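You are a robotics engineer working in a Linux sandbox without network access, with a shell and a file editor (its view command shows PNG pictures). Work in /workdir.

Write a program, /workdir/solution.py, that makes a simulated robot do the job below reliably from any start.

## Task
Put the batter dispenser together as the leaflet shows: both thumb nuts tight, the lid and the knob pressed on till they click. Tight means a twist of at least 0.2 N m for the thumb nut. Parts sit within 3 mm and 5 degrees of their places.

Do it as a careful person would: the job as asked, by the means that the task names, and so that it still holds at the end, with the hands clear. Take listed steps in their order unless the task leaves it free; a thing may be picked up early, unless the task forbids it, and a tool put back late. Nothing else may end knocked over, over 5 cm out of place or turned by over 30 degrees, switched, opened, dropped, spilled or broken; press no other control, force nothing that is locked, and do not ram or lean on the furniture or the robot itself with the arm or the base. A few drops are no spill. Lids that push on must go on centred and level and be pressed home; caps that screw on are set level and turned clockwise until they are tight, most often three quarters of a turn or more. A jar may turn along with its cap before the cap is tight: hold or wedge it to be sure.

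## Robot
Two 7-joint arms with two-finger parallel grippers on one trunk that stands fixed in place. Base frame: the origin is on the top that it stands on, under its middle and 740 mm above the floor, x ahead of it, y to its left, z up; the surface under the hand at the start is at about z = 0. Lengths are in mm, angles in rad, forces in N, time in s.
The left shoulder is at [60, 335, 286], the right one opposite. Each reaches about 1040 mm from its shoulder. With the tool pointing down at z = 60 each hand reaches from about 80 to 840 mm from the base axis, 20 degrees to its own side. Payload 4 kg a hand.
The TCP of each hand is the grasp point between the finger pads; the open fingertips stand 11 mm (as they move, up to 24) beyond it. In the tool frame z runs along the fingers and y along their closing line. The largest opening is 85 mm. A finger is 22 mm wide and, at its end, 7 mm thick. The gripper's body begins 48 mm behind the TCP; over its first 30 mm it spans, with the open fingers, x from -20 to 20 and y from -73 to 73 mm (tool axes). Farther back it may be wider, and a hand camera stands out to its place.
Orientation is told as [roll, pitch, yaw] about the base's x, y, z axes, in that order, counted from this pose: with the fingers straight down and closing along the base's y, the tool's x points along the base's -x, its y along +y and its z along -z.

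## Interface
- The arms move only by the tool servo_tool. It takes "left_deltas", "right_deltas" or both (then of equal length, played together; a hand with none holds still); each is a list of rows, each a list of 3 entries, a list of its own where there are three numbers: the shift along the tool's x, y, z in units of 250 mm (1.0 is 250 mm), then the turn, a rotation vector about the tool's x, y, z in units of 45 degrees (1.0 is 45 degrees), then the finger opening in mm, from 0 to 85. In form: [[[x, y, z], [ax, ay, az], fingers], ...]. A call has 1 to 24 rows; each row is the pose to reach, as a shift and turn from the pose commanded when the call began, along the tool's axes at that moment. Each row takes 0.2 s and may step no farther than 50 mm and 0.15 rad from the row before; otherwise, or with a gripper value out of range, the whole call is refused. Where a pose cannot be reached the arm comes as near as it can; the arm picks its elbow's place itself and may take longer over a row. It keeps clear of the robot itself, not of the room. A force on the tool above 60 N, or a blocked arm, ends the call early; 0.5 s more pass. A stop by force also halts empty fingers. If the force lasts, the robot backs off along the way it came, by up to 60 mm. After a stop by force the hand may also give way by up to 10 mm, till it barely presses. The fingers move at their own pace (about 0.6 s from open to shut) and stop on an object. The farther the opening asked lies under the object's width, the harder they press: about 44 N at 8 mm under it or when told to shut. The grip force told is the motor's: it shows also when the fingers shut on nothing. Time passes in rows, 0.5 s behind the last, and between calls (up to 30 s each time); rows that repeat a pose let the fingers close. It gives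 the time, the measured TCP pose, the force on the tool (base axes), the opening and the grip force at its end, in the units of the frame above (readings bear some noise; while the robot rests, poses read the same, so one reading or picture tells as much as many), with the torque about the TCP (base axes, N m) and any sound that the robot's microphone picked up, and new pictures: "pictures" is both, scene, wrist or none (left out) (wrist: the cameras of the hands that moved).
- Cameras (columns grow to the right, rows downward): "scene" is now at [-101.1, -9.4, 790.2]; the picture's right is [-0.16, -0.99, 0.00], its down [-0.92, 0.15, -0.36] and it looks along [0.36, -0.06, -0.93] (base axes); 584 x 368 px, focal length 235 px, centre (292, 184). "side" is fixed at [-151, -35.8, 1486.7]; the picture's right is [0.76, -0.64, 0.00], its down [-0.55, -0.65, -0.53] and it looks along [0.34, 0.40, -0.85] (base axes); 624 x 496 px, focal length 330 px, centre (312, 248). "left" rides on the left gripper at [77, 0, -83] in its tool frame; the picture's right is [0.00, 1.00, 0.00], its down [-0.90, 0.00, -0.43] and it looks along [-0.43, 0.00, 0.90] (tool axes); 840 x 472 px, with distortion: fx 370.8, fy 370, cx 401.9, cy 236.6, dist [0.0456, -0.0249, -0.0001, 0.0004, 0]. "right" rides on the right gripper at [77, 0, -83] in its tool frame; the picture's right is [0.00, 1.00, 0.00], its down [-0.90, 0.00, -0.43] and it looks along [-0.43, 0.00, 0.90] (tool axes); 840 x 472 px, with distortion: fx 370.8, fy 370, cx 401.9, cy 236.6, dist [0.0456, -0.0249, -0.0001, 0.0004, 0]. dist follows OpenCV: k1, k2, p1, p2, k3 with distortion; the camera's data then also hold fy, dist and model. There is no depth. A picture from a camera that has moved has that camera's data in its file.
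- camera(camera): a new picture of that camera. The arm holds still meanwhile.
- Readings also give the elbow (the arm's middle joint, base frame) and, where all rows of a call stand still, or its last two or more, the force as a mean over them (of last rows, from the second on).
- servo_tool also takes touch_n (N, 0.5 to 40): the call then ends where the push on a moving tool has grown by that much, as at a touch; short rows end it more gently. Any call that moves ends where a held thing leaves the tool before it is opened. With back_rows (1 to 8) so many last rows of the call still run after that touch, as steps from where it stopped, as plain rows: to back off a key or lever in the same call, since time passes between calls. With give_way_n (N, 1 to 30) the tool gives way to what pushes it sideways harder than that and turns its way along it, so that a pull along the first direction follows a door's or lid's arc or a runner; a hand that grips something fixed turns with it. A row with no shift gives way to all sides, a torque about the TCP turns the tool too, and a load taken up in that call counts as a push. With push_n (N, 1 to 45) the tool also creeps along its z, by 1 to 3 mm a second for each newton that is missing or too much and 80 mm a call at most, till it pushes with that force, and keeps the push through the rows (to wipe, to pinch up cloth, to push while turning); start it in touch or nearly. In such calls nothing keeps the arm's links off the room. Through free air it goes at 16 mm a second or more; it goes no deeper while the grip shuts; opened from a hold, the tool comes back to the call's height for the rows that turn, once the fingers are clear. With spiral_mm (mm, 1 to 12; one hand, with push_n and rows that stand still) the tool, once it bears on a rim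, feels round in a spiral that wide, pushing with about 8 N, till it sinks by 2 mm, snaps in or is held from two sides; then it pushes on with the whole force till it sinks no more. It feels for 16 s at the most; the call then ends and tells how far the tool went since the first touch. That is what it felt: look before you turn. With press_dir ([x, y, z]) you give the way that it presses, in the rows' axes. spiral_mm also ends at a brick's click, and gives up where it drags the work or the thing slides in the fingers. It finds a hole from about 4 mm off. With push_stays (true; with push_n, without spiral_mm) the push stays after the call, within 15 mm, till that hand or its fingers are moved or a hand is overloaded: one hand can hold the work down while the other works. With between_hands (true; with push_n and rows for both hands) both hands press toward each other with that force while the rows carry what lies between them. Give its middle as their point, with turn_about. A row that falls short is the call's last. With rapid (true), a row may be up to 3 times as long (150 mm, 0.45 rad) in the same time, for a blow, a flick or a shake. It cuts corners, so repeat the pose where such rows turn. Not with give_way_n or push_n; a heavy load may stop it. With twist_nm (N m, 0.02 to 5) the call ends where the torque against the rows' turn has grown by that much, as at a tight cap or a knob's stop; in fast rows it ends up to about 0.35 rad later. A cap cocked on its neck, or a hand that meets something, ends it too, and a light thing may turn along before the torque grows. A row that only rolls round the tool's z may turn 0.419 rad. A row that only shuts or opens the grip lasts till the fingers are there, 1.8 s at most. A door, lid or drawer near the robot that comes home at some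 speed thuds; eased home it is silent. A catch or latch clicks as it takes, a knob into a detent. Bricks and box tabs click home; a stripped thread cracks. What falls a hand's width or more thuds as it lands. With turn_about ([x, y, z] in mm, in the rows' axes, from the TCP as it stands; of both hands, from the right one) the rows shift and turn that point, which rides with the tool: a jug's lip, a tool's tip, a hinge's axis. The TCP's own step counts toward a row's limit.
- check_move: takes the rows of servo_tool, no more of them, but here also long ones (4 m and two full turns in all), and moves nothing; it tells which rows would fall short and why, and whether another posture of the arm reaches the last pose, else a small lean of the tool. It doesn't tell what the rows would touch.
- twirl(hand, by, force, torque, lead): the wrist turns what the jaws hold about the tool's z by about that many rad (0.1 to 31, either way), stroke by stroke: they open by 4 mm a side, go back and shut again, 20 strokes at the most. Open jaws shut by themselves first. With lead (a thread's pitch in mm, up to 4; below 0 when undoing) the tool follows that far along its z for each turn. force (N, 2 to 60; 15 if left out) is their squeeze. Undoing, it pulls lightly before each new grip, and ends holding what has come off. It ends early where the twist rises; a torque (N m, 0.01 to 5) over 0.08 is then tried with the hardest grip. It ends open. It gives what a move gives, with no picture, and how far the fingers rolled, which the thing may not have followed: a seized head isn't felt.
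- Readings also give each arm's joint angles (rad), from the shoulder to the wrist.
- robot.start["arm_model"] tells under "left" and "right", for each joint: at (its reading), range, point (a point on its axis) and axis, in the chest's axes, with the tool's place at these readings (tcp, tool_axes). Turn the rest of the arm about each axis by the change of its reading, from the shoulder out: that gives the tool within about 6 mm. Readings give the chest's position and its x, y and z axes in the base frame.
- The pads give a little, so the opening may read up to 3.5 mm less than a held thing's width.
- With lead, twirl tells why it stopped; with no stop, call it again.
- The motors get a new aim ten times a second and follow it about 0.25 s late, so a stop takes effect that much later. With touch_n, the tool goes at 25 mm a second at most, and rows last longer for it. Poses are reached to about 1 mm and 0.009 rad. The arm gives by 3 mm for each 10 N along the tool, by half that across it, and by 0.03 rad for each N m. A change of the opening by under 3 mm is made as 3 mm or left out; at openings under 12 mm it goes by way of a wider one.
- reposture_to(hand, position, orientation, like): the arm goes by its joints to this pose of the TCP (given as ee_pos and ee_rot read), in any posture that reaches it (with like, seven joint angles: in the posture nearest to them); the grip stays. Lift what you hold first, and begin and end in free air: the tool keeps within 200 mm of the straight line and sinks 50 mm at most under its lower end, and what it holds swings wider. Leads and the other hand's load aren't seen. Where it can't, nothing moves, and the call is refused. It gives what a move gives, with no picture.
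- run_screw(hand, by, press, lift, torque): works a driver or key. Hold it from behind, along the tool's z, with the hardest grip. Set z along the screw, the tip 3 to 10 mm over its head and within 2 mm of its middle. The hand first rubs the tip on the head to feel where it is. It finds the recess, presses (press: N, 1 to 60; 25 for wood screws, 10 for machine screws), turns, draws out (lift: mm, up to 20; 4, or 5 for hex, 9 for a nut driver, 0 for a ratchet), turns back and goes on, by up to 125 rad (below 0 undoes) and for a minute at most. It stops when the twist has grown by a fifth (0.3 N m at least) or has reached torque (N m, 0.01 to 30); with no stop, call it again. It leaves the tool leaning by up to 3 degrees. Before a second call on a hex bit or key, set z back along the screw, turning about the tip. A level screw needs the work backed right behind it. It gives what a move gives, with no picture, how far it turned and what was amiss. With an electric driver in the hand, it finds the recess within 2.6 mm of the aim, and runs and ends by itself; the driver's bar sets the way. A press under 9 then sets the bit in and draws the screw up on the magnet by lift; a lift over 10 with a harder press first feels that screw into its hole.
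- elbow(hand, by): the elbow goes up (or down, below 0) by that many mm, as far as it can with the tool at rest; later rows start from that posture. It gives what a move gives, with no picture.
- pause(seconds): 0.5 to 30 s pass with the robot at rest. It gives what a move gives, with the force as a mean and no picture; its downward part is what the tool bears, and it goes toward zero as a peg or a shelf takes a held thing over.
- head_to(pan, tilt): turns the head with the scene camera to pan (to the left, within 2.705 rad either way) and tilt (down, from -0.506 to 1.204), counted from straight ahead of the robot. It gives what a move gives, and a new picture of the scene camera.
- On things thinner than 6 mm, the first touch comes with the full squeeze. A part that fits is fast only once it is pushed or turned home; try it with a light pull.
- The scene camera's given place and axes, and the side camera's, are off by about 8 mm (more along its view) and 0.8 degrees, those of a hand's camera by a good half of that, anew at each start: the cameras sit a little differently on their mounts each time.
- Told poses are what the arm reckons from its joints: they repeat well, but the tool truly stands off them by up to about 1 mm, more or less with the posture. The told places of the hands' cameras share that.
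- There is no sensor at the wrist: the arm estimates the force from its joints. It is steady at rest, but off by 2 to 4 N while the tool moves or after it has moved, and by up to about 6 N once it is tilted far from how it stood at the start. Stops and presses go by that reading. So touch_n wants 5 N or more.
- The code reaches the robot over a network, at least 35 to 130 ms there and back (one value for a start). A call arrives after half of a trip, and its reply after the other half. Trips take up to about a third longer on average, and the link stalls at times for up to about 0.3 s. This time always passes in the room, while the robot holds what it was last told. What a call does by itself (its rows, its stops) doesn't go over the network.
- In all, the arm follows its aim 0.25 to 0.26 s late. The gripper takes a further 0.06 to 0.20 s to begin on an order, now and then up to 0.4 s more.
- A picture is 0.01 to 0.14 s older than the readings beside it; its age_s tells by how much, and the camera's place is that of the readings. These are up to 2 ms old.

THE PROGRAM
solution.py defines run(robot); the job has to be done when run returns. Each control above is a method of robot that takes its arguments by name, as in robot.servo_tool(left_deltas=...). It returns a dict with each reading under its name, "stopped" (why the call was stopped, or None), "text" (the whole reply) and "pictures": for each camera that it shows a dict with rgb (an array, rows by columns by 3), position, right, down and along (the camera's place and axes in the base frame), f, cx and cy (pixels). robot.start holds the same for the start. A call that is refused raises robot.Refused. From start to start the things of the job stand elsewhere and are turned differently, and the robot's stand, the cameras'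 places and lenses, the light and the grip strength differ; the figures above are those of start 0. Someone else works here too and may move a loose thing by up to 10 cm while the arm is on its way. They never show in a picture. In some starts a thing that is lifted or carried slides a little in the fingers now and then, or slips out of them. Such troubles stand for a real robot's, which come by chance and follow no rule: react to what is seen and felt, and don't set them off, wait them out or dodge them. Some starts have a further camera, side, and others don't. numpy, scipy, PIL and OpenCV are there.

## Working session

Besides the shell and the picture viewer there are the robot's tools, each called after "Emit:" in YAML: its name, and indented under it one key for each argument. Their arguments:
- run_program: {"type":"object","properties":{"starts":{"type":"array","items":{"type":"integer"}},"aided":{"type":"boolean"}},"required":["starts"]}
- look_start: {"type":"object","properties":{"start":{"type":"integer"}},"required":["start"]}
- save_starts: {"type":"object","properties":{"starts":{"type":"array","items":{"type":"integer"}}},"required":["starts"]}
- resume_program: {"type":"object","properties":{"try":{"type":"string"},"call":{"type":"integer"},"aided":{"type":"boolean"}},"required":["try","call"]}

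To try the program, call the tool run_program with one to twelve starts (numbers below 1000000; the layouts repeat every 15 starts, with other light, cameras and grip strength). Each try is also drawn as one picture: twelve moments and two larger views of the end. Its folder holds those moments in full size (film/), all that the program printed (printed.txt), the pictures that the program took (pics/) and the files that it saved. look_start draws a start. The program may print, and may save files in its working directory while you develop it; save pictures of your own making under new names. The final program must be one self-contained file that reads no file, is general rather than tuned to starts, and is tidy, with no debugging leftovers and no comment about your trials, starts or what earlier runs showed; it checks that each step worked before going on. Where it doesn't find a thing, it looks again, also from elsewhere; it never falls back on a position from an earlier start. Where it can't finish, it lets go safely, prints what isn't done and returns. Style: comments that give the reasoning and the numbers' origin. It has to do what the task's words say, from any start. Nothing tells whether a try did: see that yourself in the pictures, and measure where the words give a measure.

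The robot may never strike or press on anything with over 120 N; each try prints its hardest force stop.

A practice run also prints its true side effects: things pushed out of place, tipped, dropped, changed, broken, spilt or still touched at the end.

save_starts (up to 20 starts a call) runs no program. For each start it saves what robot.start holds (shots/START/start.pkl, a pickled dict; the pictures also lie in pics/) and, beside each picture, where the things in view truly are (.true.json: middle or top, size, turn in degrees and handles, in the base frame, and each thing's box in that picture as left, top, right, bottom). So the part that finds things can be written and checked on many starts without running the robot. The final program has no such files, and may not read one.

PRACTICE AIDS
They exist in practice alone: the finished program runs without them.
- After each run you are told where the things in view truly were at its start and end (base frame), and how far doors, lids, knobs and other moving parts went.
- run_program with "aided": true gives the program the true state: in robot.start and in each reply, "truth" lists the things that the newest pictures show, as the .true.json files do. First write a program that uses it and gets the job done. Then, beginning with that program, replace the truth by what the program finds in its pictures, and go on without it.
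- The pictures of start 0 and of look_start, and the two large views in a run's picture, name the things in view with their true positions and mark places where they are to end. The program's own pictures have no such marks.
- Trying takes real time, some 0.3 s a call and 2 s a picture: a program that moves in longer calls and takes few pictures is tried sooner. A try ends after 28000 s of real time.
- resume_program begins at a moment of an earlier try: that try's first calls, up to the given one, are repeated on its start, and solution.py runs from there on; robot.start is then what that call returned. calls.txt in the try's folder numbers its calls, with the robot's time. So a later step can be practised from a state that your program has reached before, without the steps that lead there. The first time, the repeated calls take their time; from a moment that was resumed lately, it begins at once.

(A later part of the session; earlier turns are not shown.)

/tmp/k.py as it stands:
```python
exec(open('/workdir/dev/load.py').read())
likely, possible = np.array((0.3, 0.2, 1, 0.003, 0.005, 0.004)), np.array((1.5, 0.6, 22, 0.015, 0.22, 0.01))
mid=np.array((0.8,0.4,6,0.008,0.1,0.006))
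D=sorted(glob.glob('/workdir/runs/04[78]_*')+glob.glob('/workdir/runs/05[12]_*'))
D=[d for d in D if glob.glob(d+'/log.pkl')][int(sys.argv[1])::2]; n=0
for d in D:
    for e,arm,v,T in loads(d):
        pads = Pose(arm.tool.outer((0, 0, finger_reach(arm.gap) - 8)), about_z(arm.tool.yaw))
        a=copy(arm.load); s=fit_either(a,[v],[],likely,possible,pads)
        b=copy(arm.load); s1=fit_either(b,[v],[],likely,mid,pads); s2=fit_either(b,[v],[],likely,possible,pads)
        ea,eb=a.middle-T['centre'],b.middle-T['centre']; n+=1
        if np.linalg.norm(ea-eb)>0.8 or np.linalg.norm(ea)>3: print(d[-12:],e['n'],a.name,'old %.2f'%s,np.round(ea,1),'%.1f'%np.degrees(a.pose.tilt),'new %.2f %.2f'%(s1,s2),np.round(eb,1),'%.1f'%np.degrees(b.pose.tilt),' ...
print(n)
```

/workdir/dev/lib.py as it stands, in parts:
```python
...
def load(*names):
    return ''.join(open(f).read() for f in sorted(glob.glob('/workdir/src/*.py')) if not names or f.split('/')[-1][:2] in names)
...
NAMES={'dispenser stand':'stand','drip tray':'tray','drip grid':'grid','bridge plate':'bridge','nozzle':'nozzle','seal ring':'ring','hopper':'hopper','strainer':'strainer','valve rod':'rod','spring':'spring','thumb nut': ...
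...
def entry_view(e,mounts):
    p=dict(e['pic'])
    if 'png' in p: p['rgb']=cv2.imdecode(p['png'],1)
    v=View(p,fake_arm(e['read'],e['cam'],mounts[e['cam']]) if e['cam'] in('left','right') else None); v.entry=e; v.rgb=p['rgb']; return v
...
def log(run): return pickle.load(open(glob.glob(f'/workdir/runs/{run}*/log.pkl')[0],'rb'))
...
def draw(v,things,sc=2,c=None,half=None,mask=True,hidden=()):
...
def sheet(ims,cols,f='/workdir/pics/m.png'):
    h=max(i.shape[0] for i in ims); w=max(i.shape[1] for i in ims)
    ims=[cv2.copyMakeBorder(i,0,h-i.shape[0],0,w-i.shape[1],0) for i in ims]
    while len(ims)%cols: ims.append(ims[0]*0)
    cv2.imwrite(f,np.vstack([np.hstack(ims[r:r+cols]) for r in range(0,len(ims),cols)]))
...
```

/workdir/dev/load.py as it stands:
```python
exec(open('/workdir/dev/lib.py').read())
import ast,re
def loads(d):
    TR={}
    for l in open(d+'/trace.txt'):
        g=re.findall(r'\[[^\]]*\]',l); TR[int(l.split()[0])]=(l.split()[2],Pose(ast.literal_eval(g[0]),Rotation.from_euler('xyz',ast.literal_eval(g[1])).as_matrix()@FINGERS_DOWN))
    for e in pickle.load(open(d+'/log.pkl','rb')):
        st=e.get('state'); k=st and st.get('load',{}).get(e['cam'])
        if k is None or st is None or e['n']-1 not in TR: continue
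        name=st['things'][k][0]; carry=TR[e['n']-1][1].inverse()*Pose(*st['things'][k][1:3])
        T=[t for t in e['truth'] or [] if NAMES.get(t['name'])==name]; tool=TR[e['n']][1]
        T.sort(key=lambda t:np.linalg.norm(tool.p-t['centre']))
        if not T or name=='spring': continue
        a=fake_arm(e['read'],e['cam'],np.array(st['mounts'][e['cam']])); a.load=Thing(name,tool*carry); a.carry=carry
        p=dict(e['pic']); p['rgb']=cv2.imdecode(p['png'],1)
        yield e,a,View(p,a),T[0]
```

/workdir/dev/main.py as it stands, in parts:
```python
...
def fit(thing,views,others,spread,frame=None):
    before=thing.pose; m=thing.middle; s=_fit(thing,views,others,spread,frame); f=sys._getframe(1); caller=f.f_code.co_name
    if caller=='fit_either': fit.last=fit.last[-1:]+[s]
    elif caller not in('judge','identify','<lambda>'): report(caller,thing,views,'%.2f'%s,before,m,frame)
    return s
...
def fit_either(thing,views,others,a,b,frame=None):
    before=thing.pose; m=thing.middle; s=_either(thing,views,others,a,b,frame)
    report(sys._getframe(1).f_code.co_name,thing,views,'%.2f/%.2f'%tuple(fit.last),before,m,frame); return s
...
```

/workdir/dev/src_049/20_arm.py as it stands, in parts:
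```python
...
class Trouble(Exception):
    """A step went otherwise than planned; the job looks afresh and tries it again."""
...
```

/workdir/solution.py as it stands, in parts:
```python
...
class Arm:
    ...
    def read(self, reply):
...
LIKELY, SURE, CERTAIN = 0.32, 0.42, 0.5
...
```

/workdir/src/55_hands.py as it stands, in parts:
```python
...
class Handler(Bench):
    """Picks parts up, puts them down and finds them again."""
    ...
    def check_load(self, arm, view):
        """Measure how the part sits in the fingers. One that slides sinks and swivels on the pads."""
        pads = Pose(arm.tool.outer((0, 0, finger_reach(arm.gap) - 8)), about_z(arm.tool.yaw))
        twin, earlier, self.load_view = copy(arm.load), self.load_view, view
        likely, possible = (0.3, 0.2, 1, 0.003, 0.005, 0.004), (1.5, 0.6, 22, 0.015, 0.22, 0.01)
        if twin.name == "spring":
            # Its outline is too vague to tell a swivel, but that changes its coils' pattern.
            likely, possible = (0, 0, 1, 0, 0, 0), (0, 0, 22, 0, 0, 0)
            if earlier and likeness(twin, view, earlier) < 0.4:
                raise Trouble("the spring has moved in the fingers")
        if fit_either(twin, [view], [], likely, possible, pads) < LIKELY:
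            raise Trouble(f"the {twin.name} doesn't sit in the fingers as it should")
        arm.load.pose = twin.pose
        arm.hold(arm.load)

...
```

```bash
cd /workdir; python - <<'E'
f='src/55_hands.py'; s=open(f).read()
old='''        if fit_either(twin, [view], [], likely, possible, pads) < LIKELY:
            raise'''
new='''        # A small slide is tried first: the wide search can pass it by and end on the background.
        for share in (0.4, 1):
            support = fit_either(twin, [view], [], likely, share * np.array(possible), pads)
        if support < LIKELY:
            raise'''
assert old in s; s=s.replace(old,new); open(f,'w').write(s)
E
sed -i 's/^mid=.*/mid=0.4*possible/' /tmp/k.py
(OMP_NUM_THREADS=1 python /tmp/k.py 0 > /tmp/a.txt 2>&1 & OMP_NUM_THREADS=1 python /tmp/k.py 1 > /tmp/b.txt 2>&1; wait); cat /tmp/a.txt /tmp/b.txt | cut -c1-200 | head -80; sh dev/build.sh dev/rec.py dev/main.py; python -m pyflakes solution.py 2>&1 | head
```

```text
052_start138 175 bridge old 0.61 [ 0.  -0.7  0.6] 1.5 new 0.65 0.66 [ 0.2 -0.2 -0.5] 0.5 true 0
435
048_start112 74 tray old 0.44 [-0.9  0.8 -0.2] 0.2 new 0.62 0.62 [-1.1  0.6  0.8] 0.9 true 0
048_start112 77 tray old 0.57 [-0.5  0.7 -0.2] 0.7 new 0.48 0.51 [-0.1  0.9 -1.1] 0.4 true 0
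048_start112 404 rod old 0.54 [-0.3  0.2 -0.4] 0.3 new 0.63 0.63 [-1.5  1.  -2.8] 1.9 true 0
052_start136 116 grid old 0.62 [ -0.4   1.  -20.7] 4.9 new 0.79 0.79 [-0.6  0.2  0.3] 3.8 true 4
052_start141 231 nut old 0.61 [0.9 0.3 0.2] 2.1 new 0.50 0.51 [ 1.4 -0.2  1.3] 0.4 true 0
407
python3.13: No module named pyflakes
```

```bash
cd /workdir; python - <<'E'
f='src/55_hands.py'; s=open(f).read()
old='''        # A small slide is tried first: the wide search can pass it by and end on the background.
        for share in (0.4, 1):
            support = fit_either(twin, [view], [], likely, share * np.array(possible), pads)
        if support < LIKELY:
            raise Trouble(f"the {twin.name} doesn't sit in the fingers as it should")
'''
new='''        support = fit_either(twin, [view], [], likely, possible, pads)
        if support < LIKELY:
            raise Trouble(f"the {twin.name} doesn't sit in the fingers as it should")
        if np.linalg.norm(twin.middle - arm.load.middle) > 8:
            # The wide search may have passed a small slide by and ended on the background.
            nearer = copy(arm.load)
            if fit(nearer, [view], [], 0.4 * np.array(possible), pads) > support:
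                twin = nearer
'''
assert old in s; s=s.replace(old,new); open(f,'w').write(s)
E
cat > /tmp/k2.py <<'E'
exec(open('/workdir/dev/load.py').read())
for e,arm,v,T in loads('/workdir/runs/052_start136'):
    if e['n']>150: break
    h=types.SimpleNamespace(load_view=None); Handler.check_load(h,arm,v); print(e['n'],arm.load.name,np.round(arm.load.middle-T['centre'],1))
E
python /tmp/k2.py; sh dev/build.sh dev/rec.py dev/main.py
```

```text
81 tray [0.  0.4 0.1]
82 tray [-0.2  0.   0.4]
85 tray [-0.1  0.4 -0.1]
112 grid [-0.   0.9 -0.9]
113 grid [-0.4 -0.2 -0.2]
116 grid [-0.6  0.2  0.3]
141 grid [-0.4  0.1 -0.5]
142 grid [ 0.3  0.5 -0.2]
145 grid [-0.3 -0.1  0.2]
```

Emit:
run_program:
  starts: [148,154,145,156]
  aided: true

```text
start 148: the program ran to its end; ended at 1290 s after 565 calls; force stops 6, the hardest at 91 N; side effects: bd lid is still touched; bd knob is still touched; picture: runs/053_start148/film.png
truly, at the start (base frame, mm): dispenser stand middle [408.0, 198.0, 48.0], turned 130.0 degrees; drip tray middle [567.0, 260.0, 9.0], turned 46.0 degrees; drip grid middle [709.0, 383.0, 14.0], turned -141.0 degrees; bridge plate middle [521.0, 396.0, 18.0], turned 56.0 degrees; nozzle middle [401.0, 31.0, 30.0], turned 155.0 degrees; seal ring middle [675.0, 264.0, 4.0], turned 148.0 degrees; hopper middle [168.0, 213.0, 50.0], turned 48.0 degrees; strainer middle [193.0, -133.0, 14.0], turned 120.0 degrees; valve rod middle [365.0, -50.0, 72.0], turned 18.0 degrees; spring middle [295.0, 81.0, 16.0], turned 11.0 degrees; thumb nut middle [614.0, 188.0, 9.0], turned 93.0 degrees; thumb nut middle [623.0, 66.0, 9.0], turned 87.0 degrees; hopper lid middle [137.0, 28.0, 17.0], turned 54.0 degrees; lift knob middle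 [840.0, 372.0, 14.0], turned -14.0 degrees; leaflet middle [317.0, 467.0, 133.0], turned 38.0 degrees; drying block middle [323.0, -64.0, 15.0], turned 18.0 degrees
truly, at the end (base frame, mm): dispenser stand middle [408.0, 198.0, 48.0], turned 130.0 degrees; drip tray middle [408.0, 197.0, 25.0], turned -50.0 degrees; drip grid middle [408.0, 197.0, 34.0], turned 130.0 degrees; bridge plate middle [409.0, 197.0, 82.0], turned -50.0 degrees; nozzle middle [409.0, 198.0, 90.0], turned -164.0 degrees; seal ring middle [409.0, 198.0, 100.0], turned 135.0 degrees; hopper middle [311.0, 13.0, 53.0], turned 11.0 degrees; strainer middle [311.0, 12.0, 67.0], turned 173.0 degrees; valve rod middle [310.0, 10.0, 76.0], turned 42.0 degrees; thumb nut middle [355.0, 260.0, 95.0], turned 68.0 degrees; thumb nut middle [461.0, 135.0, 95.0], turned 76.0 degrees; hopper lid middle [308.0, 3.0, 112.0], turned 91.0 degrees; lift knob middle [305.0, -5.0, 149.0], turned -46.0 degrees; drying block middle [323.0, -64.0, 15.0], turned 18.0 degrees
nut: the nut has just been moved; trying again
nut: the nut isn't where it was; trying again
knob: the knob isn't seated; trying again
knob: the knob didn't click; trying again
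knob: the left arm was stopped on its way; trying again
knob: the left arm was stopped on its way; trying again
knob: the left arm was stopped on its way; trying again
knob: the left arm was stopped on its way; trying again
knob: the left arm was stopped on its way; trying again
FAILED after 12 Trouble('the left arm was stopped on its way')
real 739 cpu 73 MB 464

start 154: the program ran to its end; ended at 1191 s after 519 calls; force stops 0; side effects: none; picture: runs/053_start154/film.png
truly, at the start (base frame, mm): dispenser stand middle [368.0, 167.0, 48.0], turned 39.0 degrees; drip tray middle [533.0, 288.0, 9.0], turned 74.0 degrees; drip grid middle [703.0, 496.0, 14.0], turned -153.0 degrees; bridge plate middle [521.0, 434.0, 18.0], turned 38.0 degrees; nozzle middle [90.0, -200.0, 30.0], turned -106.0 degrees; seal ring middle [772.0, 312.0, 4.0], turned -11.0 degrees; hopper middle [143.0, 127.0, 50.0], turned 138.0 degrees; strainer middle [221.0, -165.0, 14.0], turned 35.0 degrees; valve rod middle [443.0, -42.0, 72.0], turned 31.0 degrees; spring middle [157.0, -216.0, 16.0], turned 26.0 degrees; thumb nut middle [469.0, 81.0, 9.0], turned 126.0 degrees; thumb nut middle [642.0, 250.0, 9.0], turned -13.0 degrees; hopper lid middle [202.0, -18.0, 17.0], turned -49.0 degrees; lift knob middle [543.0, 86.0, 14.0], turned -153.0 degrees; leaflet middle [294.0, 520.0, 133.0], turned 50.0 degrees; wooden rest middle [521.0, 434.0, 7.0], turned 38.0 degrees
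truly, at the end (base frame, mm): dispenser stand middle [367.0, 167.0, 48.0], turned 39.0 degrees; drip tray middle [368.0, 166.0, 25.0], turned 39.0 degrees; drip grid middle [369.0, 168.0, 34.0], turned -141.0 degrees; bridge plate middle [367.0, 167.0, 82.0], turned 39.0 degrees; nozzle middle [367.0, 167.0, 90.0], turned -142.0 degrees; seal ring middle [366.0, 166.0, 100.0], turned 3.0 degrees; hopper middle [366.0, 167.0, 154.0], turned 112.0 degrees; strainer middle [366.0, 167.0, 168.0], turned 83.0 degrees; valve rod middle [366.0, 167.0, 178.0], turned 55.0 degrees; spring middle [365.0, 167.0, 203.0], turned 21.0 degrees; thumb nut middle [432.0, 218.0, 95.0], turned 115.0 degrees; thumb nut middle [303.0, 116.0, 95.0], turned -55.0 degrees; hopper lid middle [366.0, 167.0, 213.0], turned 18.0 degrees; lift knob middle [366.0, 167.0, 252.0], turned -159.0 degrees; leaflet middle [294.0, 520.0, 133.0], turned 50.0 degrees
ALL DONE
real 676 cpu 61 MB 467

start 145: the program ran to its end; ended at 1429 s after 625 calls; force stops 0; side effects: none; picture: runs/053_start145/film.png
truly, at the start (base frame, mm): dispenser stand middle [375.0, -231.0, 48.0], turned 88.0 degrees; drip tray middle [536.0, -187.0, 9.0], turned 138.0 degrees; drip grid middle [476.0, -31.0, 14.0], turned -80.0 degrees; bridge plate middle [332.0, 56.0, 18.0], turned 81.0 degrees; nozzle middle [491.0, -374.0, 30.0], turned 72.0 degrees; seal ring middle [547.0, 150.0, 4.0], turned -142.0 degrees; hopper middle [315.0, -461.0, 50.0], turned 108.0 degrees; strainer middle [457.0, -540.0, 14.0], turned 80.0 degrees; valve rod middle [577.0, -388.0, 72.0], turned 95.0 degrees; spring middle [468.0, -680.0, 16.0], turned -86.0 degrees; thumb nut middle [616.0, -29.0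, 9.0], turned -106.0 degrees; thumb nut middle [446.0, 92.0, 9.0], turned -157.0 degrees; hopper lid middle [246.0, -594.0, 17.0], turned 15.0 degrees; lift knob middle [389.0, -81.0, 14.0], turned 85.0 degrees; wooden rest middle [332.0, 56.0, 7.0], turned 81.0 degrees; leaflet middle [172.0, 52.0, 133.0], turned 89.0 degrees
truly, at the end (base frame, mm): dispenser stand middle [375.0, -231.0, 48.0], turned 87.0 degrees; drip tray middle [375.0, -231.0, 25.0], turned -92.0 degrees; drip grid middle [375.0, -231.0, 34.0], turned -92.0 degrees; bridge plate middle [375.0, -232.0, 82.0], turned 87.0 degrees; nozzle middle [375.0, -232.0, 90.0], turned 55.0 degrees; seal ring middle [374.0, -232.0, 100.0], turned 115.0 degrees; hopper middle [374.0, -232.0, 154.0], turned 158.0 degrees; strainer middle [374.0, -232.0, 168.0], turned 122.0 degrees; valve rod middle [374.0, -232.0, 178.0], turned 118.0 degrees; spring middle [374.0, -231.0, 203.0], turned -29.0 degrees; thumb nut middle [379.0, -149.0, 95.0], turned -166.0 degrees; thumb nut middle [372.0, -313.0, 95.0], turned 133.0 degrees; hopper lid middle [374.0, -232.0, 213.0], turned 164.0 degrees; lift knob middle [374.0, -232.0, 252.0], turned 52.0 degrees
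bridge: it left the fingers; trying again
nut: the nut has just been moved; trying again
nut: the nut isn't where it was; trying again
ring: it left the fingers; trying again
lid: it left the fingers; trying again
ALL DONE
real 768 cpu 70 MB 340

start 156: the program ran to its end; ended at 1228 s after 510 calls; force stops 0; side effects: none; picture: runs/053_start156/film.png
truly, at the start (base frame, mm): dispenser stand middle [330.0, 166.0, 48.0], turned 44.0 degrees; drip tray middle [493.0, 307.0, 9.0], turned 67.0 degrees; drip grid middle [718.0, 361.0, 14.0], turned 40.0 degrees; bridge plate middle [370.0, 432.0, 18.0], turned 47.0 degrees; nozzle middle [-36.0, -106.0, 30.0], turned -10.0 degrees; seal ring middle [544.0, 151.0, 4.0], turned 104.0 degrees; hopper middle [118.0, 156.0, 50.0], turned 64.0 degrees; strainer middle [49.0, -198.0, 14.0], turned 74.0 degrees; valve rod middle [286.0, -92.0, 72.0], turned 39.0 degrees; spring middle [357.0, 8.0, 16.0], turned 1.0 degrees; thumb nut middle [440.0, 108.0, 9.0], turned -3.0 degrees; thumb nut middle [511.0, 467.0, 9.0], turned 142.0 degrees; hopper lid middle [169.0, -46.0, 17.0], turned -44.0 degrees; lift knob middle [614.0, 353.0, 14.0], turned -45.0 degrees; leaflet middle [251.0, 529.0, 133.0], turned 45.0 degrees; wooden rest middle [370.0, 432.0, 7.0], turned 47.0 degrees
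truly, at the end (base frame, mm): dispenser stand middle [330.0, 166.0, 48.0], turned 44.0 degrees; drip tray middle [331.0, 166.0, 25.0], turned 44.0 degrees; drip grid middle [330.0, 165.0, 34.0], turned 44.0 degrees; bridge plate middle [331.0, 166.0, 82.0], turned 44.0 degrees; nozzle middle [330.0, 166.0, 90.0], turned 127.0 degrees; seal ring middle [331.0, 166.0, 100.0], turned 91.0 degrees; hopper middle [330.0, 166.0, 154.0], turned 48.0 degrees; strainer middle [330.0, 166.0, 168.0], turned -123.0 degrees; valve rod middle [330.0, 166.0, 178.0], turned 74.0 degrees; thumb nut middle [389.0, 223.0, 95.0], turned -16.0 degrees; thumb nut middle [271.0, 109.0, 95.0], turned 59.0 degrees; hopper lid middle [330.0, 166.0, 213.0], turned 67.0 degrees; lift knob middle [331.0, 166.0, 252.0], turned -31.0 degrees; leaflet middle [251.0, 529.0, 133.0], turned 45.0 degrees
ALL DONE
real 675 cpu 63 MB 439
```

```bash
cd /workdir; sed -n '/== step 11 lid/,$p' runs/053_start148/diag.txt | cut -c1-260 | head -90
```

```text
== step 11 lid call 464 t 1132 real 624
   [469] confirm lid x2 sup 0.81/0.82 moved [0.6 0.1 0.2] [0. 0. 0.] at [136.9  27.6   0.2]  err [-0.2 -0.4 -0.3]
   [470] take lid x1 sup 0.85 moved [-0.2  0.  -0. ] [0. 0. 0.] at [136.7  27.6   0.2]  err [-0.4 -0.4 -0.3]
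   [470] confirm lid x3 sup 0.81/0.82 moved [-0.1  0.  -0. ] [0. 0. 0.] at [136.8  27.6   0.2]  err [-0.3 -0.4 -0.3]
   [475] took lid left lean 20 gap 30.0
   [482] check_load lid x1 sup 0.77/0.78 moved [0.6 0.2 0.6] [ 0. -0.  0.] at [335.  274.4 275.5]  err [-0.1 -0.6  0. ]
   [483] check_load lid x1 sup 0.75/0.76 moved [ 0.1  0.1 -0.1] [ 0.1 -0.1  0. ] at [506.2 152.9 275.2]  err [ 0.1 -0.2  0.7]
   [483] sight_base hopper x2 sup 0.80 moved [0.4 0.1 0.2] [0. 0. 0.] at [409.4 199.  104.2]  err [ 0.4 -0.   0.2]
   [486] check_load lid x1 sup 0.78/0.48 moved [ 0. -0. -0.] [-0.  -0.1 -0. ] at [409.4 198.3 255.4]  err [ 0.3 -0.8 -0.1]
   [486] sight_base hopper x3 sup 0.79 moved [ 0.  -0.   0.2] [0. 0. 0.] at [409.4 198.9 104.2]  err [ 0.4 -0.1  0.2]
   [492] NOTE stopped in row 18 (left hand): the force on the tool changed by as much as was asked | z 238.2 F [1.0, -1.0, 3.3] M [0.22, 0.01, -0.12] gap 30.0
   [492] set in, over seat by [-0.2 -0.1  1.4]
   [493] NOTE heard: snap | z 237.0 F [0.2, -1.2, 2.6] M [0.25, 0.01, -0.09] gap 30.0
   [493] NOTE stopped in row 9 (left hand): the force on the tool changed by as much as was asked | z 237.0 F [0.2, -1.2, 2.6] M [0.25, 0.01, -0.09] gap 30.0
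   [497] confirm lid x2 sup 0.78/0.79 moved [-0.4  0.3 -0. ] [0. 0. 0.] at [409.  199.2 197. ]  err [-0.   0.1  0.5]
== step 12 knob call 497 t 1186 real 661
   [503] confirm knob x2 sup 0.86/0.86 moved [-0.5 -0.6  0.5] [0. 0. 0.] at [840.2 372.    0.5]  err [ 0.2 -0.   0.5]
   [504] take knob x1 sup 0.88 moved [-0.   0.   0.5] [0. 0. 0.] at [840.1 372.    1. ]  err [0.1 0.  1. ]
   [504] confirm knob x3 sup 0.86/0.86 moved [-0.   0.   0.2] [0. 0. 0.] at [840.1 372.    0.6]  err [ 0.1 -0.   0.6]
   [510] took knob left lean 32 gap 27.3
   [518] check_load knob x1 sup 0.94/0.94 moved [0.3 0.2 0.3] [-0.  0. -0.] at [388.8 286.6 274.8]  err [-0.2 -0.4  0.8]
   [521] check_load knob x1 sup 0.98/0.98 moved [0.  0.  0.1] [-0.  0.  0.] at [346.3 174.4 275. ]  err [-0.7 -0.6  1. ]
   [521] sight_base lid x2 sup 0.83 moved [-0.5 -0.2 -0. ] [0. 0. 0.] at [408.5 199.  197. ]  err [-0.5 -0.1  0.5]
   [524] check_load knob x1 sup 0.97/0.97 moved [ 0. -0.  0.] [-0.  0. -0.] at [408.5 198.4 255. ]  err [-0.5 -0.6  1. ]
   [524] sight_base lid x3 sup 0.84 moved [ 0.  0. -0.] [0. 0. 0.] at [408.5 199.  197. ]  err [-0.5 -0.1  0.5]
   [530] NOTE stopped in row 4 (left hand): the force on the tool changed by as much as was asked | z 277.7 F [-0.7, 0.0, 3.6] M [0.15, 0.04, 0.14] gap 27.3
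   [530] set in, over seat by [-1.   0.3  1.9]
   [531] NOTE heard: snap | z 276.2 F [-1.1, 0.0, 22.8] M [0.03, -0.02, 0.13] gap 27.3
   [538] confirm knob x2 sup 0.74/0.74 moved [ 2.6 -1.6  0.2] [0. 0. 0.] at [411.1 197.4 238.2]  err [ 0.1 -0.6  0.2]
   [538] check_seated raised Trouble: the knob isn't seated
== step 12 knob call 540 t 1252 real 701
   [543] confirm knob x2 sup 0.78/0.78 moved [ 0.2 -0.1  0.5] [0. 0. 0.] at [411.3 197.3 238.8]  err [ 0.3 -0.7  0.8]
   [544] take knob x1 sup 0.69 moved [ 0.3 -0.   0. ] [0. 0. 0.] at [411.7 197.2 238.8]  err [ 0.7 -0.8  0.8]
   [544] confirm knob x3 sup 0.73/0.74 moved [ 0.1  0.  -0.1] [0. 0. 0.] at [411.4 197.3 238.7]  err [ 0.4 -0.7  0.7]
   [549] took knob left lean 0 gap 27.9
   [550] NOTE stopped in row 10 (left hand): the force on the tool changed by as much as was asked | z 273.9 F [-1.9, 0.3, 0.9] M [-0.11, 0.06, 0.08] gap 27.9
   [551] NOTE stopped in row 10 (left hand): the force on the tool changed by as much as was asked | z 273.6 F [-0.1, -0.6, 3.8] M [0.17, 0.07, -0.01] gap 27.9
   [552] press raised Trouble: the knob didn't click
   [555] NOTE stopped (left hand): the force on the tool passed its limit at 63 N (the readings are from after the stop) | z 153.3 F [-0.5, 0.1, 2.5] M [-0.15, 0.0, -0.09] gap 28.5
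   [555] recover raised Trouble: the left arm was stopped on its way
   [557] NOTE stopped (left hand): the force on the tool passed its limit at 67 N (the readings are from after the stop) | z 153.6 F [-0.1, -1.0, 1.4] M [0.29, 0.02, 0.07] gap 28.5
   [557] recover raised Trouble: the left arm was stopped on its way
   [559] NOTE stopped (left hand): the force on the tool passed its limit at 82 N (the readings are from after the stop) | z 153.6 F [-1.5, 0.2, 1.6] M [0.0, -0.25, 0.09] gap 28.5
   [559] recover raised Trouble: the left arm was stopped on its way
   [561] NOTE stopped (left hand): the force on the tool passed its limit at 91 N (the readings are from after the stop) | z 154.1 F [-1.0, 0.3, 2.4] M [0.02, -0.18, 0.0] gap 28.5
   [561] recover raised Trouble: the left arm was stopped on its way
   [563] NOTE stopped (left hand): the force on the tool passed its limit at 67 N (the readings are from after the stop) | z 153.8 F [0.3, 0.2, 1.9] M [-0.01, 0.08, 0.07] gap 28.5
   [563] recover raised Trouble: the left arm was stopped on its way
   [565] NOTE stopped (left hand): the force on the tool passed its limit at 73 N (the readings are from after the stop) | z 153.7 F [-1.0, -0.2, 3.8] M [0.22, -0.19, 0.02] gap 28.5
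   [565] recover raised Trouble: the left arm was stopped on its way
Traceback (most recent call last):
  File "solution.py", line 2260, in run
    if step.part not in SKIP: job.persevere(step)
                              ~~~~~~~~~~~~~^^^^^^
  File "solution.py", line 2139, in persevere
    raise trouble
  File "solution.py", line 2135, in persevere
    self.recover(step, trouble)
    ~~~~~~~~~~~~^^^^^^^^^^^^^^^
  File "solution.py", line 2234, in g
    try: o=f(self,*a,**k)
           ~^^^^^^^^^^^^^
  File "solution.py", line 2122, in recover
    self.put_down(arm)
    ~~~~~~~~~~~~~^^^^^
  File "solution.py", line 1720, in put_down
    self.travel(arm, arm.tool_for(place.raised(60)))
    ~~~~~~~~~~~^^^^^^^^^^^^^^^^^^^^^^^^^^^^^^^^^^^^^
  File "solution.py", line 1369, in travel
    arm.follow(route(arm, goal, self.obstacles(arm), lowest))
    ~~~~~~~~~~^^^^^^^^^^^^^^^^^^^^^^^^^^^^^^^^^^^^^^^^^^^^^^^
  File "solution.py", line 464, in follow
    self.swing_to(joints)
    ~~~~~~~~~~~~~^^^^^^^^
  File "solution.py", line 457, in swing_to
    raise Trouble(f"the {self.side} arm was stopped on its way")
<run_path>.Trouble: the left arm was stopped on its way
```

View /workdir/runs/053_start148/film.png

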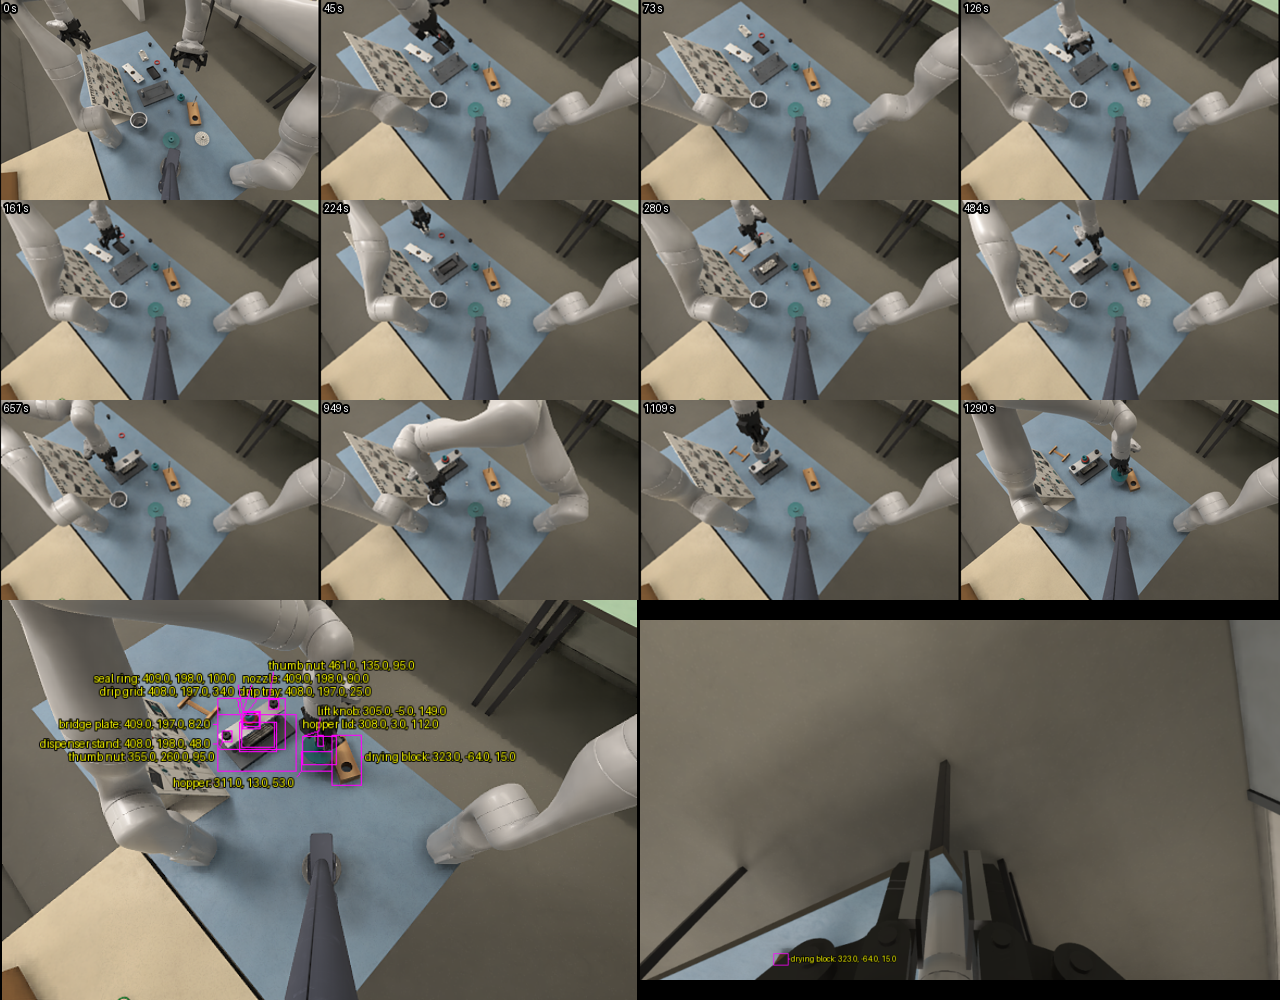

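```bash
cd /workdir; sed -n 521,552p runs/053_start148/trace.txt | cut -c1-200; cat > /tmp/l.py <<'E'
exec(open('/workdir/dev/lib.py').read())
L=log('053_start148'); ims=[]
for e in L:
    if e['n']>=480 and e['n']<=545:
        print(e['n'],*['%s %s t%s |'%(NAMES[t['name']],t['centre'],t['tilt']) for t in e['truth'] or [] if NAMES.get(t['name']) in('knob','lid','hopper','rod','stand','nozzle')])
    if e['n'] in(524,535,538,544):
        v=entry_view(e,{k:np.array(m) for k,m in e['state']['mounts'].items()}); ims.append(draw(v,[],sc=2,c=(409,199,240),half=300,mask=False))
sheet(ims,4)
E
python /tmp/l.py; grep -h -A1 "check_seated\|confirm knob" runs/04[78]*/diag.txt runs/05[123]*/diag.txt | grep "confirm knob x2" | grep " 23[5-9]\.\| 24" | cut -c1-140
```

```text
521 servo_tool l set_in 1224.5 [338.8, 177.3, 312.8] [-0.003, 0.551, 2.786] [0.665, -0.33, 0.014, 2.248, 0.248, 0.707, -0.443] [-0.8, -0.6, 2.8] 27.3
522 servo_tool l set_in 1225.9 [401.3, 201.6, 313.1] [0.0, 0.546, 2.786] [0.696, -0.225, 0.265, 2.178, 0.155, 0.639, -0.164] [-1.8, -0.7, 0.0] 27.3
523 servo_tool l set_in 1227.5 [401.1, 201.6, 292.8] [0.004, 0.55, 2.782] [0.696, -0.201, 0.281, 2.234, 0.143, 0.557, -0.145] [0.1, -0.9, 3.1] 27.3
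524 servo_tool l set_in 1228.5 [401.1, 201.5, 292.8] [0.004, 0.55, 2.782] [0.696, -0.201, 0.281, 2.234, 0.143, 0.557, -0.145] [0.2, -1.1, 3.8] 27.3
525 servo_tool l set_in 1229.4 [400.8, 202.4, 290.6] [0.004, 0.55, 2.782] [0.696, -0.199, 0.284, 2.239, 0.141, 0.548, -0.14] [-1.5, -0.4, 2.9] 27.3
526 servo_tool l set_in 1230.2 [401.0, 201.3, 290.7] [0.004, 0.548, 2.791] [0.688, -0.197, 0.269, 2.238, 0.154, 0.55, -0.166] [-0.6, -0.1, 2.2] 27.3
527 servo_tool l set_in 1231.0 [402.2, 202.4, 290.6] [-0.01, 0.553, 2.784] [0.679, -0.197, 0.257, 2.243, 0.175, 0.543, -0.183] [0.2, -1.7, 2.2] 27.3
528 servo_tool l set_in 1231.7 [400.9, 201.4, 291.5] [0.001, 0.548, 2.781] [0.695, -0.199, 0.279, 2.238, 0.145, 0.552, -0.147] [-0.5, -1.1, 1.6] 27.3
529 servo_tool l set_in 1233.5 [400.5, 202.2, 283.5] [0.003, 0.548, 2.782] [0.693, -0.19, 0.284, 2.258, 0.141, 0.52, -0.141] [-0.6, -1.8, 3.0] 27.3
530 servo_tool l set_in 1235.4 [401.7, 202.8, 277.7] [0.005, 0.557, 2.791] [0.684, -0.182, 0.279, 2.279, 0.147, 0.483, -0.154] [-0.7, 0.0, 3.6] 27.3
531 servo_tool l press 1238.0 [404.4, 201.0, 276.2] [0.005, 0.574, 2.791] [0.679, -0.176, 0.276, 2.293, 0.148, 0.449, -0.155] [-1.1, 0.0, 22.8] 27.3
532 servo_tool l press 1239.5 [404.1, 200.9, 276.2] [0.009, 0.571, 2.793] [0.679, -0.176, 0.278, 2.292, 0.143, 0.452, -0.15] [-0.7, 0.4, 2.4] 36.0
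533 servo_tool l press 1241.0 [402.2, 202.5, 297.1] [-0.004, 0.551, 2.785] [0.674, -0.204, 0.253, 2.224, 0.154, 0.571, -0.161] [-1.0, -1.0, 1.6] 36.0
534 servo_tool l check_seated 1243.0 [413.7, 277.2, 306.8] [0.003, 0.002, 2.791] [0.59, 0.133, 0.518, 1.731, -0.073, 1.295, 0.295] [-1.2, -0.5, 2.6] 36.0
535 reposture_to l check_seated 1245.5 [413.8, 276.6, 332.3] [0.003, 0.002, 2.791] [0.131, 0.117, -0.012, 1.653, -0.002, 1.372, 0.208] [-1.1, -0.3, 1.2] 36.0
536 reposture_to l check_seated 1247.5 [361.7, 136.7, 331.8] [0.0, 0.002, 2.784] [0.501, 0.12, -0.075, 1.649, 0.01, 1.37, -0.22] [-0.3, 0.5, 2.8] 36.0
537 reposture_to l check_seated 1248.5 [362.1, 137.3, 306.7] [0.0, 0.0, 2.786] [0.497, 0.136, -0.077, 1.714, 0.01, 1.292, -0.218] [0.1, -1.0, 2.5] 36.0
538 servo_tool l check_seated 1249.4 [361.8, 137.0, 307.0] [0.002, 0.002, 2.784] [0.497, 0.134, -0.077, 1.714, 0.01, 1.292, -0.22] [0.0, -1.0, 2.8] 36.0
539 servo_tool l recover 1250.6 [361.8, 137.0, 306.9] [0.002, 0.002, 2.784] [0.497, 0.136, -0.077, 1.714, 0.01, 1.292, -0.22] [0.0, -1.0, 2.6] 44.7
540 servo_tool l recover 1251.6 [361.7, 137.2, 318.1] [0.002, 0.002, 2.784] [0.497, 0.127, -0.077, 1.688, 0.009, 1.325, -0.218] [-0.2, -0.8, 1.2] 44.7
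541 servo_tool l take 1253.2 [361.8, 137.1, 317.9] [0.002, 0.002, 2.784] [0.497, 0.127, -0.077, 1.688, 0.009, 1.325, -0.218] [-0.3, -0.9, 1.0] 42.0
542 servo_tool l take 1254.7 [373.7, 169.7, 339.2] [-0.007, 0.0, 2.532] [0.421, 0.103, -0.061, 1.646, 0.012, 1.393, 0.126] [-1.0, -0.9, 2.0] 42.0
543 servo_tool l take 1256.5 [424.7, 242.4, 338.6] [0.005, -0.003, 2.524] [0.335, 0.157, 0.127, 1.585, -0.024, 1.407, 0.414] [0.2, -1.0, 1.8] 42.0
544 servo_tool l take 1257.9 [410.7, 197.3, 309.2] [0.0, 0.0, 2.529] [0.421, 0.169, 0.075, 1.665, -0.014, 1.307, 0.269] [-1.4, -0.5, 2.4] 42.0
545 servo_tool l take 1260.1 [411.7, 197.4, 274.8] [0.002, 0.0, 2.531] [0.414, 0.197, 0.072, 1.744, -0.016, 1.201, 0.272] [-0.5, -0.6, 3.9] 42.0
546 servo_tool l take 1260.9 [411.7, 197.4, 275.1] [0.001, 0.0, 2.522] [0.414, 0.197, 0.07, 1.744, -0.016, 1.201, 0.281] [-1.5, 0.3, 3.7] 42.0
547 servo_tool l take 1261.7 [411.7, 197.4, 275.0] [0.001, 0.0, 2.522] [0.414, 0.197, 0.07, 1.744, -0.016, 1.201, 0.281] [-1.4, 0.3, 3.5] 42.0
548 servo_tool l take 1262.4 [410.9, 197.5, 274.0] [0.001, 0.0, 2.531] [0.415, 0.195, 0.072, 1.751, -0.016, 1.197, 0.272] [-1.6, -0.2, 3.3] 42.0
549 servo_tool l take 1263.6 [411.0, 197.6, 274.2] [0.001, 0.0, 2.531] [0.415, 0.195, 0.072, 1.749, -0.016, 1.197, 0.272] [-1.6, -0.3, 3.8] 27.9
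550 servo_tool l press 1266.2 [412.0, 196.6, 273.9] [-0.002, 0.005, 2.531] [0.414, 0.195, 0.068, 1.751, -0.014, 1.192, 0.269] [-1.9, 0.3, 0.9] 27.9
551 servo_tool l press 1269.2 [413.6, 196.6, 273.6] [-0.005, 0.014, 2.531] [0.414, 0.192, 0.066, 1.756, -0.012, 1.178, 0.267] [-0.1, -0.6, 3.8] 27.9
552 servo_tool l press 1271.7 [417.5, 194.7, 273.0] [-0.007, 0.035, 2.531] [0.41, 0.19, 0.065, 1.761, -0.016, 1.157, 0.271] [-2.3, -1.4, 28.0] 27.9
482 stand [408.0, 198.0, 48.0] t0 | nozzle [409.0, 199.0, 90.0] t0 | hopper [409.0, 199.0, 154.0] t0 | rod [409.0, 199.0, 178.0] t0 | lid [335.0, 275.0, 292.0] t0 | knob [840.0, 372.0, 14.0] t0 |
483 stand [408.0, 198.0, 48.0] t0 | nozzle [409.0, 199.0, 90.0] t0 | hopper [409.0, 199.0, 154.0] t0 | rod [409.0, 199.0, 178.0] t0 | lid [506.0, 153.0, 291.0] t0 | knob [840.0, 372.0, 14.0] t0 |
486 stand [408.0, 198.0, 48.0] t0 | nozzle [409.0, 199.0, 90.0] t0 | hopper [409.0, 199.0, 154.0] t0 | rod [409.0, 199.0, 178.0] t0 | lid [409.0, 199.0, 272.0] t0 | knob [840.0, 372.0, 14.0] t0 |
496 stand [408.0, 198.0, 48.0] t0 | nozzle [409.0, 199.0, 90.0] t0 | hopper [409.0, 199.0, 154.0] t0 | rod [409.0, 199.0, 178.0] t0 | lid [409.0, 199.0, 213.0] t0 | knob [840.0, 372.0, 14.0] t0 |
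497 stand [408.0, 198.0, 48.0] t0 | nozzle [409.0, 199.0, 90.0] t0 | hopper [409.0, 199.0, 154.0] t0 | rod [409.0, 199.0, 178.0] t0 | lid [409.0, 199.0, 213.0] t0 | knob [840.0, 372.0, 14.0] t0 |
502 stand [408.0, 198.0, 48.0] t0 | nozzle [409.0, 199.0, 90.0] t0 | hopper [409.0, 199.0, 154.0] t0 | rod [409.0, 199.0, 178.0] t0 | lid [409.0, 199.0, 213.0] t0 | knob [840.0, 372.0, 14.0] t0 |
503 stand [408.0, 198.0, 48.0] t0 | nozzle [409.0, 199.0, 90.0] t0 | hopper [409.0, 199.0, 154.0] t0 | rod [409.0, 199.0, 178.0] t0 | lid [409.0, 199.0, 213.0] t0 | knob [840.0, 372.0, 14.0] t0 |
504 stand [408.0, 198.0, 48.0] t0 | nozzle [409.0, 199.0, 90.0] t0 | hopper [409.0, 199.0, 154.0] t0 | rod [409.0, 199.0, 178.0] t0 | lid [409.0, 199.0, 213.0] t0 | knob [840.0, 372.0, 14.0] t0 |
518 stand [408.0, 198.0, 48.0] t0 | nozzle [409.0, 199.0, 90.0] t0 | hopper [409.0, 199.0, 154.0] t0 | rod [409.0, 199.0, 178.0] t0 | lid [409.0, 199.0, 213.0] t0 | knob [389.0, 287.0, 288.0] t0 |
521 stand [408.0, 198.0, 48.0] t0 | nozzle [409.0, 199.0, 90.0] t0 | hopper [409.0, 199.0, 154.0] t0 | rod [409.0, 199.0, 178.0] t0 | lid [409.0, 199.0, 213.0] t0 | knob [347.0, 175.0, 288.0] t0 |
524 stand [408.0, 198.0, 48.0] t0 | nozzle [409.0, 199.0, 90.0] t0 | hopper [409.0, 199.0, 154.0] t0 | rod [409.0, 199.0, 178.0] t0 | lid [409.0, 199.0, 213.0] t0 | knob [409.0, 199.0, 268.0] t0 |
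534 stand [408.0, 198.0, 48.0] t0 | nozzle [411.0, 197.0, 90.0] t0 | hopper [411.0, 198.0, 154.0] t0 | rod [411.0, 198.0, 178.0] t0 | lid [411.0, 198.0, 213.0] t0 | knob [411.0, 198.0, 252.0] t0 |
538 stand [408.0, 198.0, 48.0] t0 | nozzle [411.0, 197.0, 90.0] t0 | hopper [411.0, 198.0, 154.0] t0 | rod [411.0, 198.0, 178.0] t0 | lid [411.0, 198.0, 213.0] t0 | knob [411.0, 198.0, 252.0] t0 |
542 stand [408.0, 198.0, 48.0] t0 | nozzle [411.0, 197.0, 90.0] t0 | hopper [411.0, 198.0, 154.0] t0 | rod [411.0, 198.0, 178.0] t0 | lid [411.0, 198.0, 213.0] t0 | knob [411.0, 198.0, 252.0] t0 |
543 stand [408.0, 198.0, 48.0] t0 | nozzle [411.0, 197.0, 90.0] t0 | hopper [411.0, 198.0, 154.0] t0 | rod [411.0, 198.0, 178.0] t0 | lid [411.0, 198.0, 213.0] t0 | knob [411.0, 198.0, 252.0] t0 |
544 stand [408.0, 198.0, 48.0] t0 | nozzle [411.0, 197.0, 90.0] t0 | hopper [411.0, 198.0, 154.0] t0 | rod [411.0, 198.0, 178.0] t0 | lid [411.0, 198.0, 213.0] t0 | knob [411.0, 198.0, 252.0] t0 |
   [542] confirm knob x2 sup 0.69/0.69 moved [ 0.3 -0.5  0.3] [0. 0. 0.] at [367.6 146.9 238.3]  err [-0.4 -0.1  0.3]
   [839] confirm knob x2 sup 0.69/0.69 moved [-0.1  0.1  0.1] [0. 0. 0.] at [428.7 159.  238.1]  err [-0.3 -1.   0.1]
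   [506] confirm knob x2 sup 0.70/0.70 moved [ 0.3 -0.4  0.3] [0. 0. 0.] at [409.5 122.2 238.3]  err [0.5 0.2 0.3]
   [543] confirm knob x2 sup 0.71/0.71 moved [-0.1  0.3  0.2] [0. 0. 0.] at [401.1 103.  238.2]  err [0.1 0.  0.2]
   [582] confirm knob x2 sup 0.74/0.74 moved [-0.   0.1 -0.1] [0. 0. 0.] at [383.  158.1 237.9]  err [ 0.   0.1 -0.1]
   [525] confirm knob x2 sup 0.50/0.51 moved [ 1.8  0.2 -0. ] [0. 0. 0.] at [460.3 142.7 238. ]  err [-0.7  0.7 -0. ]
   [494] confirm knob x2 sup 0.74/0.74 moved [-0.8  0.2 -0.3] [0. 0. 0.] at [385.5 202.6 237.7]  err [ 0.5  0.6 -0.3]
   [527] confirm knob x2 sup 0.76/0.76 moved [0.4 0.2 0.1] [0. 0. 0.] at [381.7 182.2 238.1]  err [-0.3  0.2  0.1]
   [490] confirm knob x2 sup 0.73/0.72 moved [-0.4  0.2  0.1] [0. 0. 0.] at [ 375.8 -232.2  238.1]  err [ 0.8 -1.2  0.1]
   [520] confirm knob x2 sup 0.70/0.70 moved [ 0.2  0.  -0.4] [0. 0. 0.] at [390.1 177.  237.6]  err [ 0.1  0.  -0.4]
   [626] confirm knob x2 sup 0.71/0.70 moved [ 1.3 -0.4 -0.2] [0. 0. 0.] at [410.5 197.6 237.8]  err [ 0.5 -0.4 -0.2]
   [491] confirm knob x2 sup 0.63/0.63 moved [ 0.1  0.1 -0. ] [0. 0. 0.] at [ 375.3 -231.6  238. ]  err [ 0.3  0.4 -0. ]
   [495] confirm knob x2 sup 0.72/0.72 moved [1.1 0.4 0.5] [0. 0. 0.] at [408.9 196.7 238.5]  err [ 0.9 -0.3  0.5]
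   [529] confirm knob x2 sup 0.62/0.62 moved [-1.2  0.2  0.1] [0. 0. 0.] at [ 375.  -230.4  238.1]  err [-0.  -0.4  0.1] truetilt 1
   [500] confirm knob x2 sup 0.76/0.76 moved [ 0.1 -0.1 -0.3] [0. 0. 0.] at [624.8 244.    0.4]  err [ 0.8 -0.   0.4]
   [530] confirm knob x2 sup 0.75/0.75 moved [ 0.4 -0.2  0.3] [0. 0. 0.] at [370.  146.  238.3]  err [-0.   0.   0.3]
   [569] confirm knob x2 sup 0.76/0.75 moved [ 0.2 -0.1  0.6] [0. 0. 0.] at [427.5 160.7 238.6]  err [-0.5  0.7  0.6]
   [695] confirm knob x2 sup 0.76/0.76 moved [0.5 0.  0.4] [0. 0. 0.] at [403.4 102.3 238.4]  err [ 0.4 -0.7  0.4]
   [566] confirm knob x2 sup 0.69/0.70 moved [-0.9  0.5  0.2] [0. 0. 0.] at [331.2 166.6 238.2]  err [1.2 0.6 0.2]
   [617] confirm knob x2 sup 0.51/0.51 moved [0.4 0.6 0.3] [0. 0. 0.] at [459.9 141.4 238.3]  err [-0.1 -0.6  0.3]
   [522] confirm knob x2 sup 0.75/0.74 moved [ 0.2 -0.3 -0.4] [0. 0. 0.] at [384.3 204.1 237.6]  err [ 0.3  0.1 -0.4]
   [498] confirm knob x2 sup 0.73/0.73 moved [ 0.8 -0.4  0.1] [0. 0. 0.] at [383.4 181.4 238.1]  err [-0.6  0.4  0.1]
   [621] confirm knob x2 sup 0.76/0.76 moved [-0.2  0.3  0.4] [0. 0. 0.] at [ 374.  -232.1  238.4]  err [-0.  -0.1  0.4]
   [538] confirm knob x2 sup 0.74/0.74 moved [ 2.6 -1.6  0.2] [0. 0. 0.] at [411.1 197.4 238.2]  err [ 0.1 -0.6  0.2]
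   [543] confirm knob x2 sup 0.78/0.78 moved [ 0.2 -0.1  0.5] [0. 0. 0.] at [411.3 197.3 238.8]  err [ 0.3 -0.7  0.8]
   [515] confirm knob x2 sup 0.70/0.69 moved [0.3 0.  0. ] [0. 0. 0.] at [366.6 166.4 238. ]  err [ 0.6 -0.6  0. ]
   [506] confirm knob x2 sup 0.65/0.65 moved [0.1 0.4 0.1] [0. 0. 0.] at [330.8 166.5 238.1]  err [-0.2  0.5  0.1]
```

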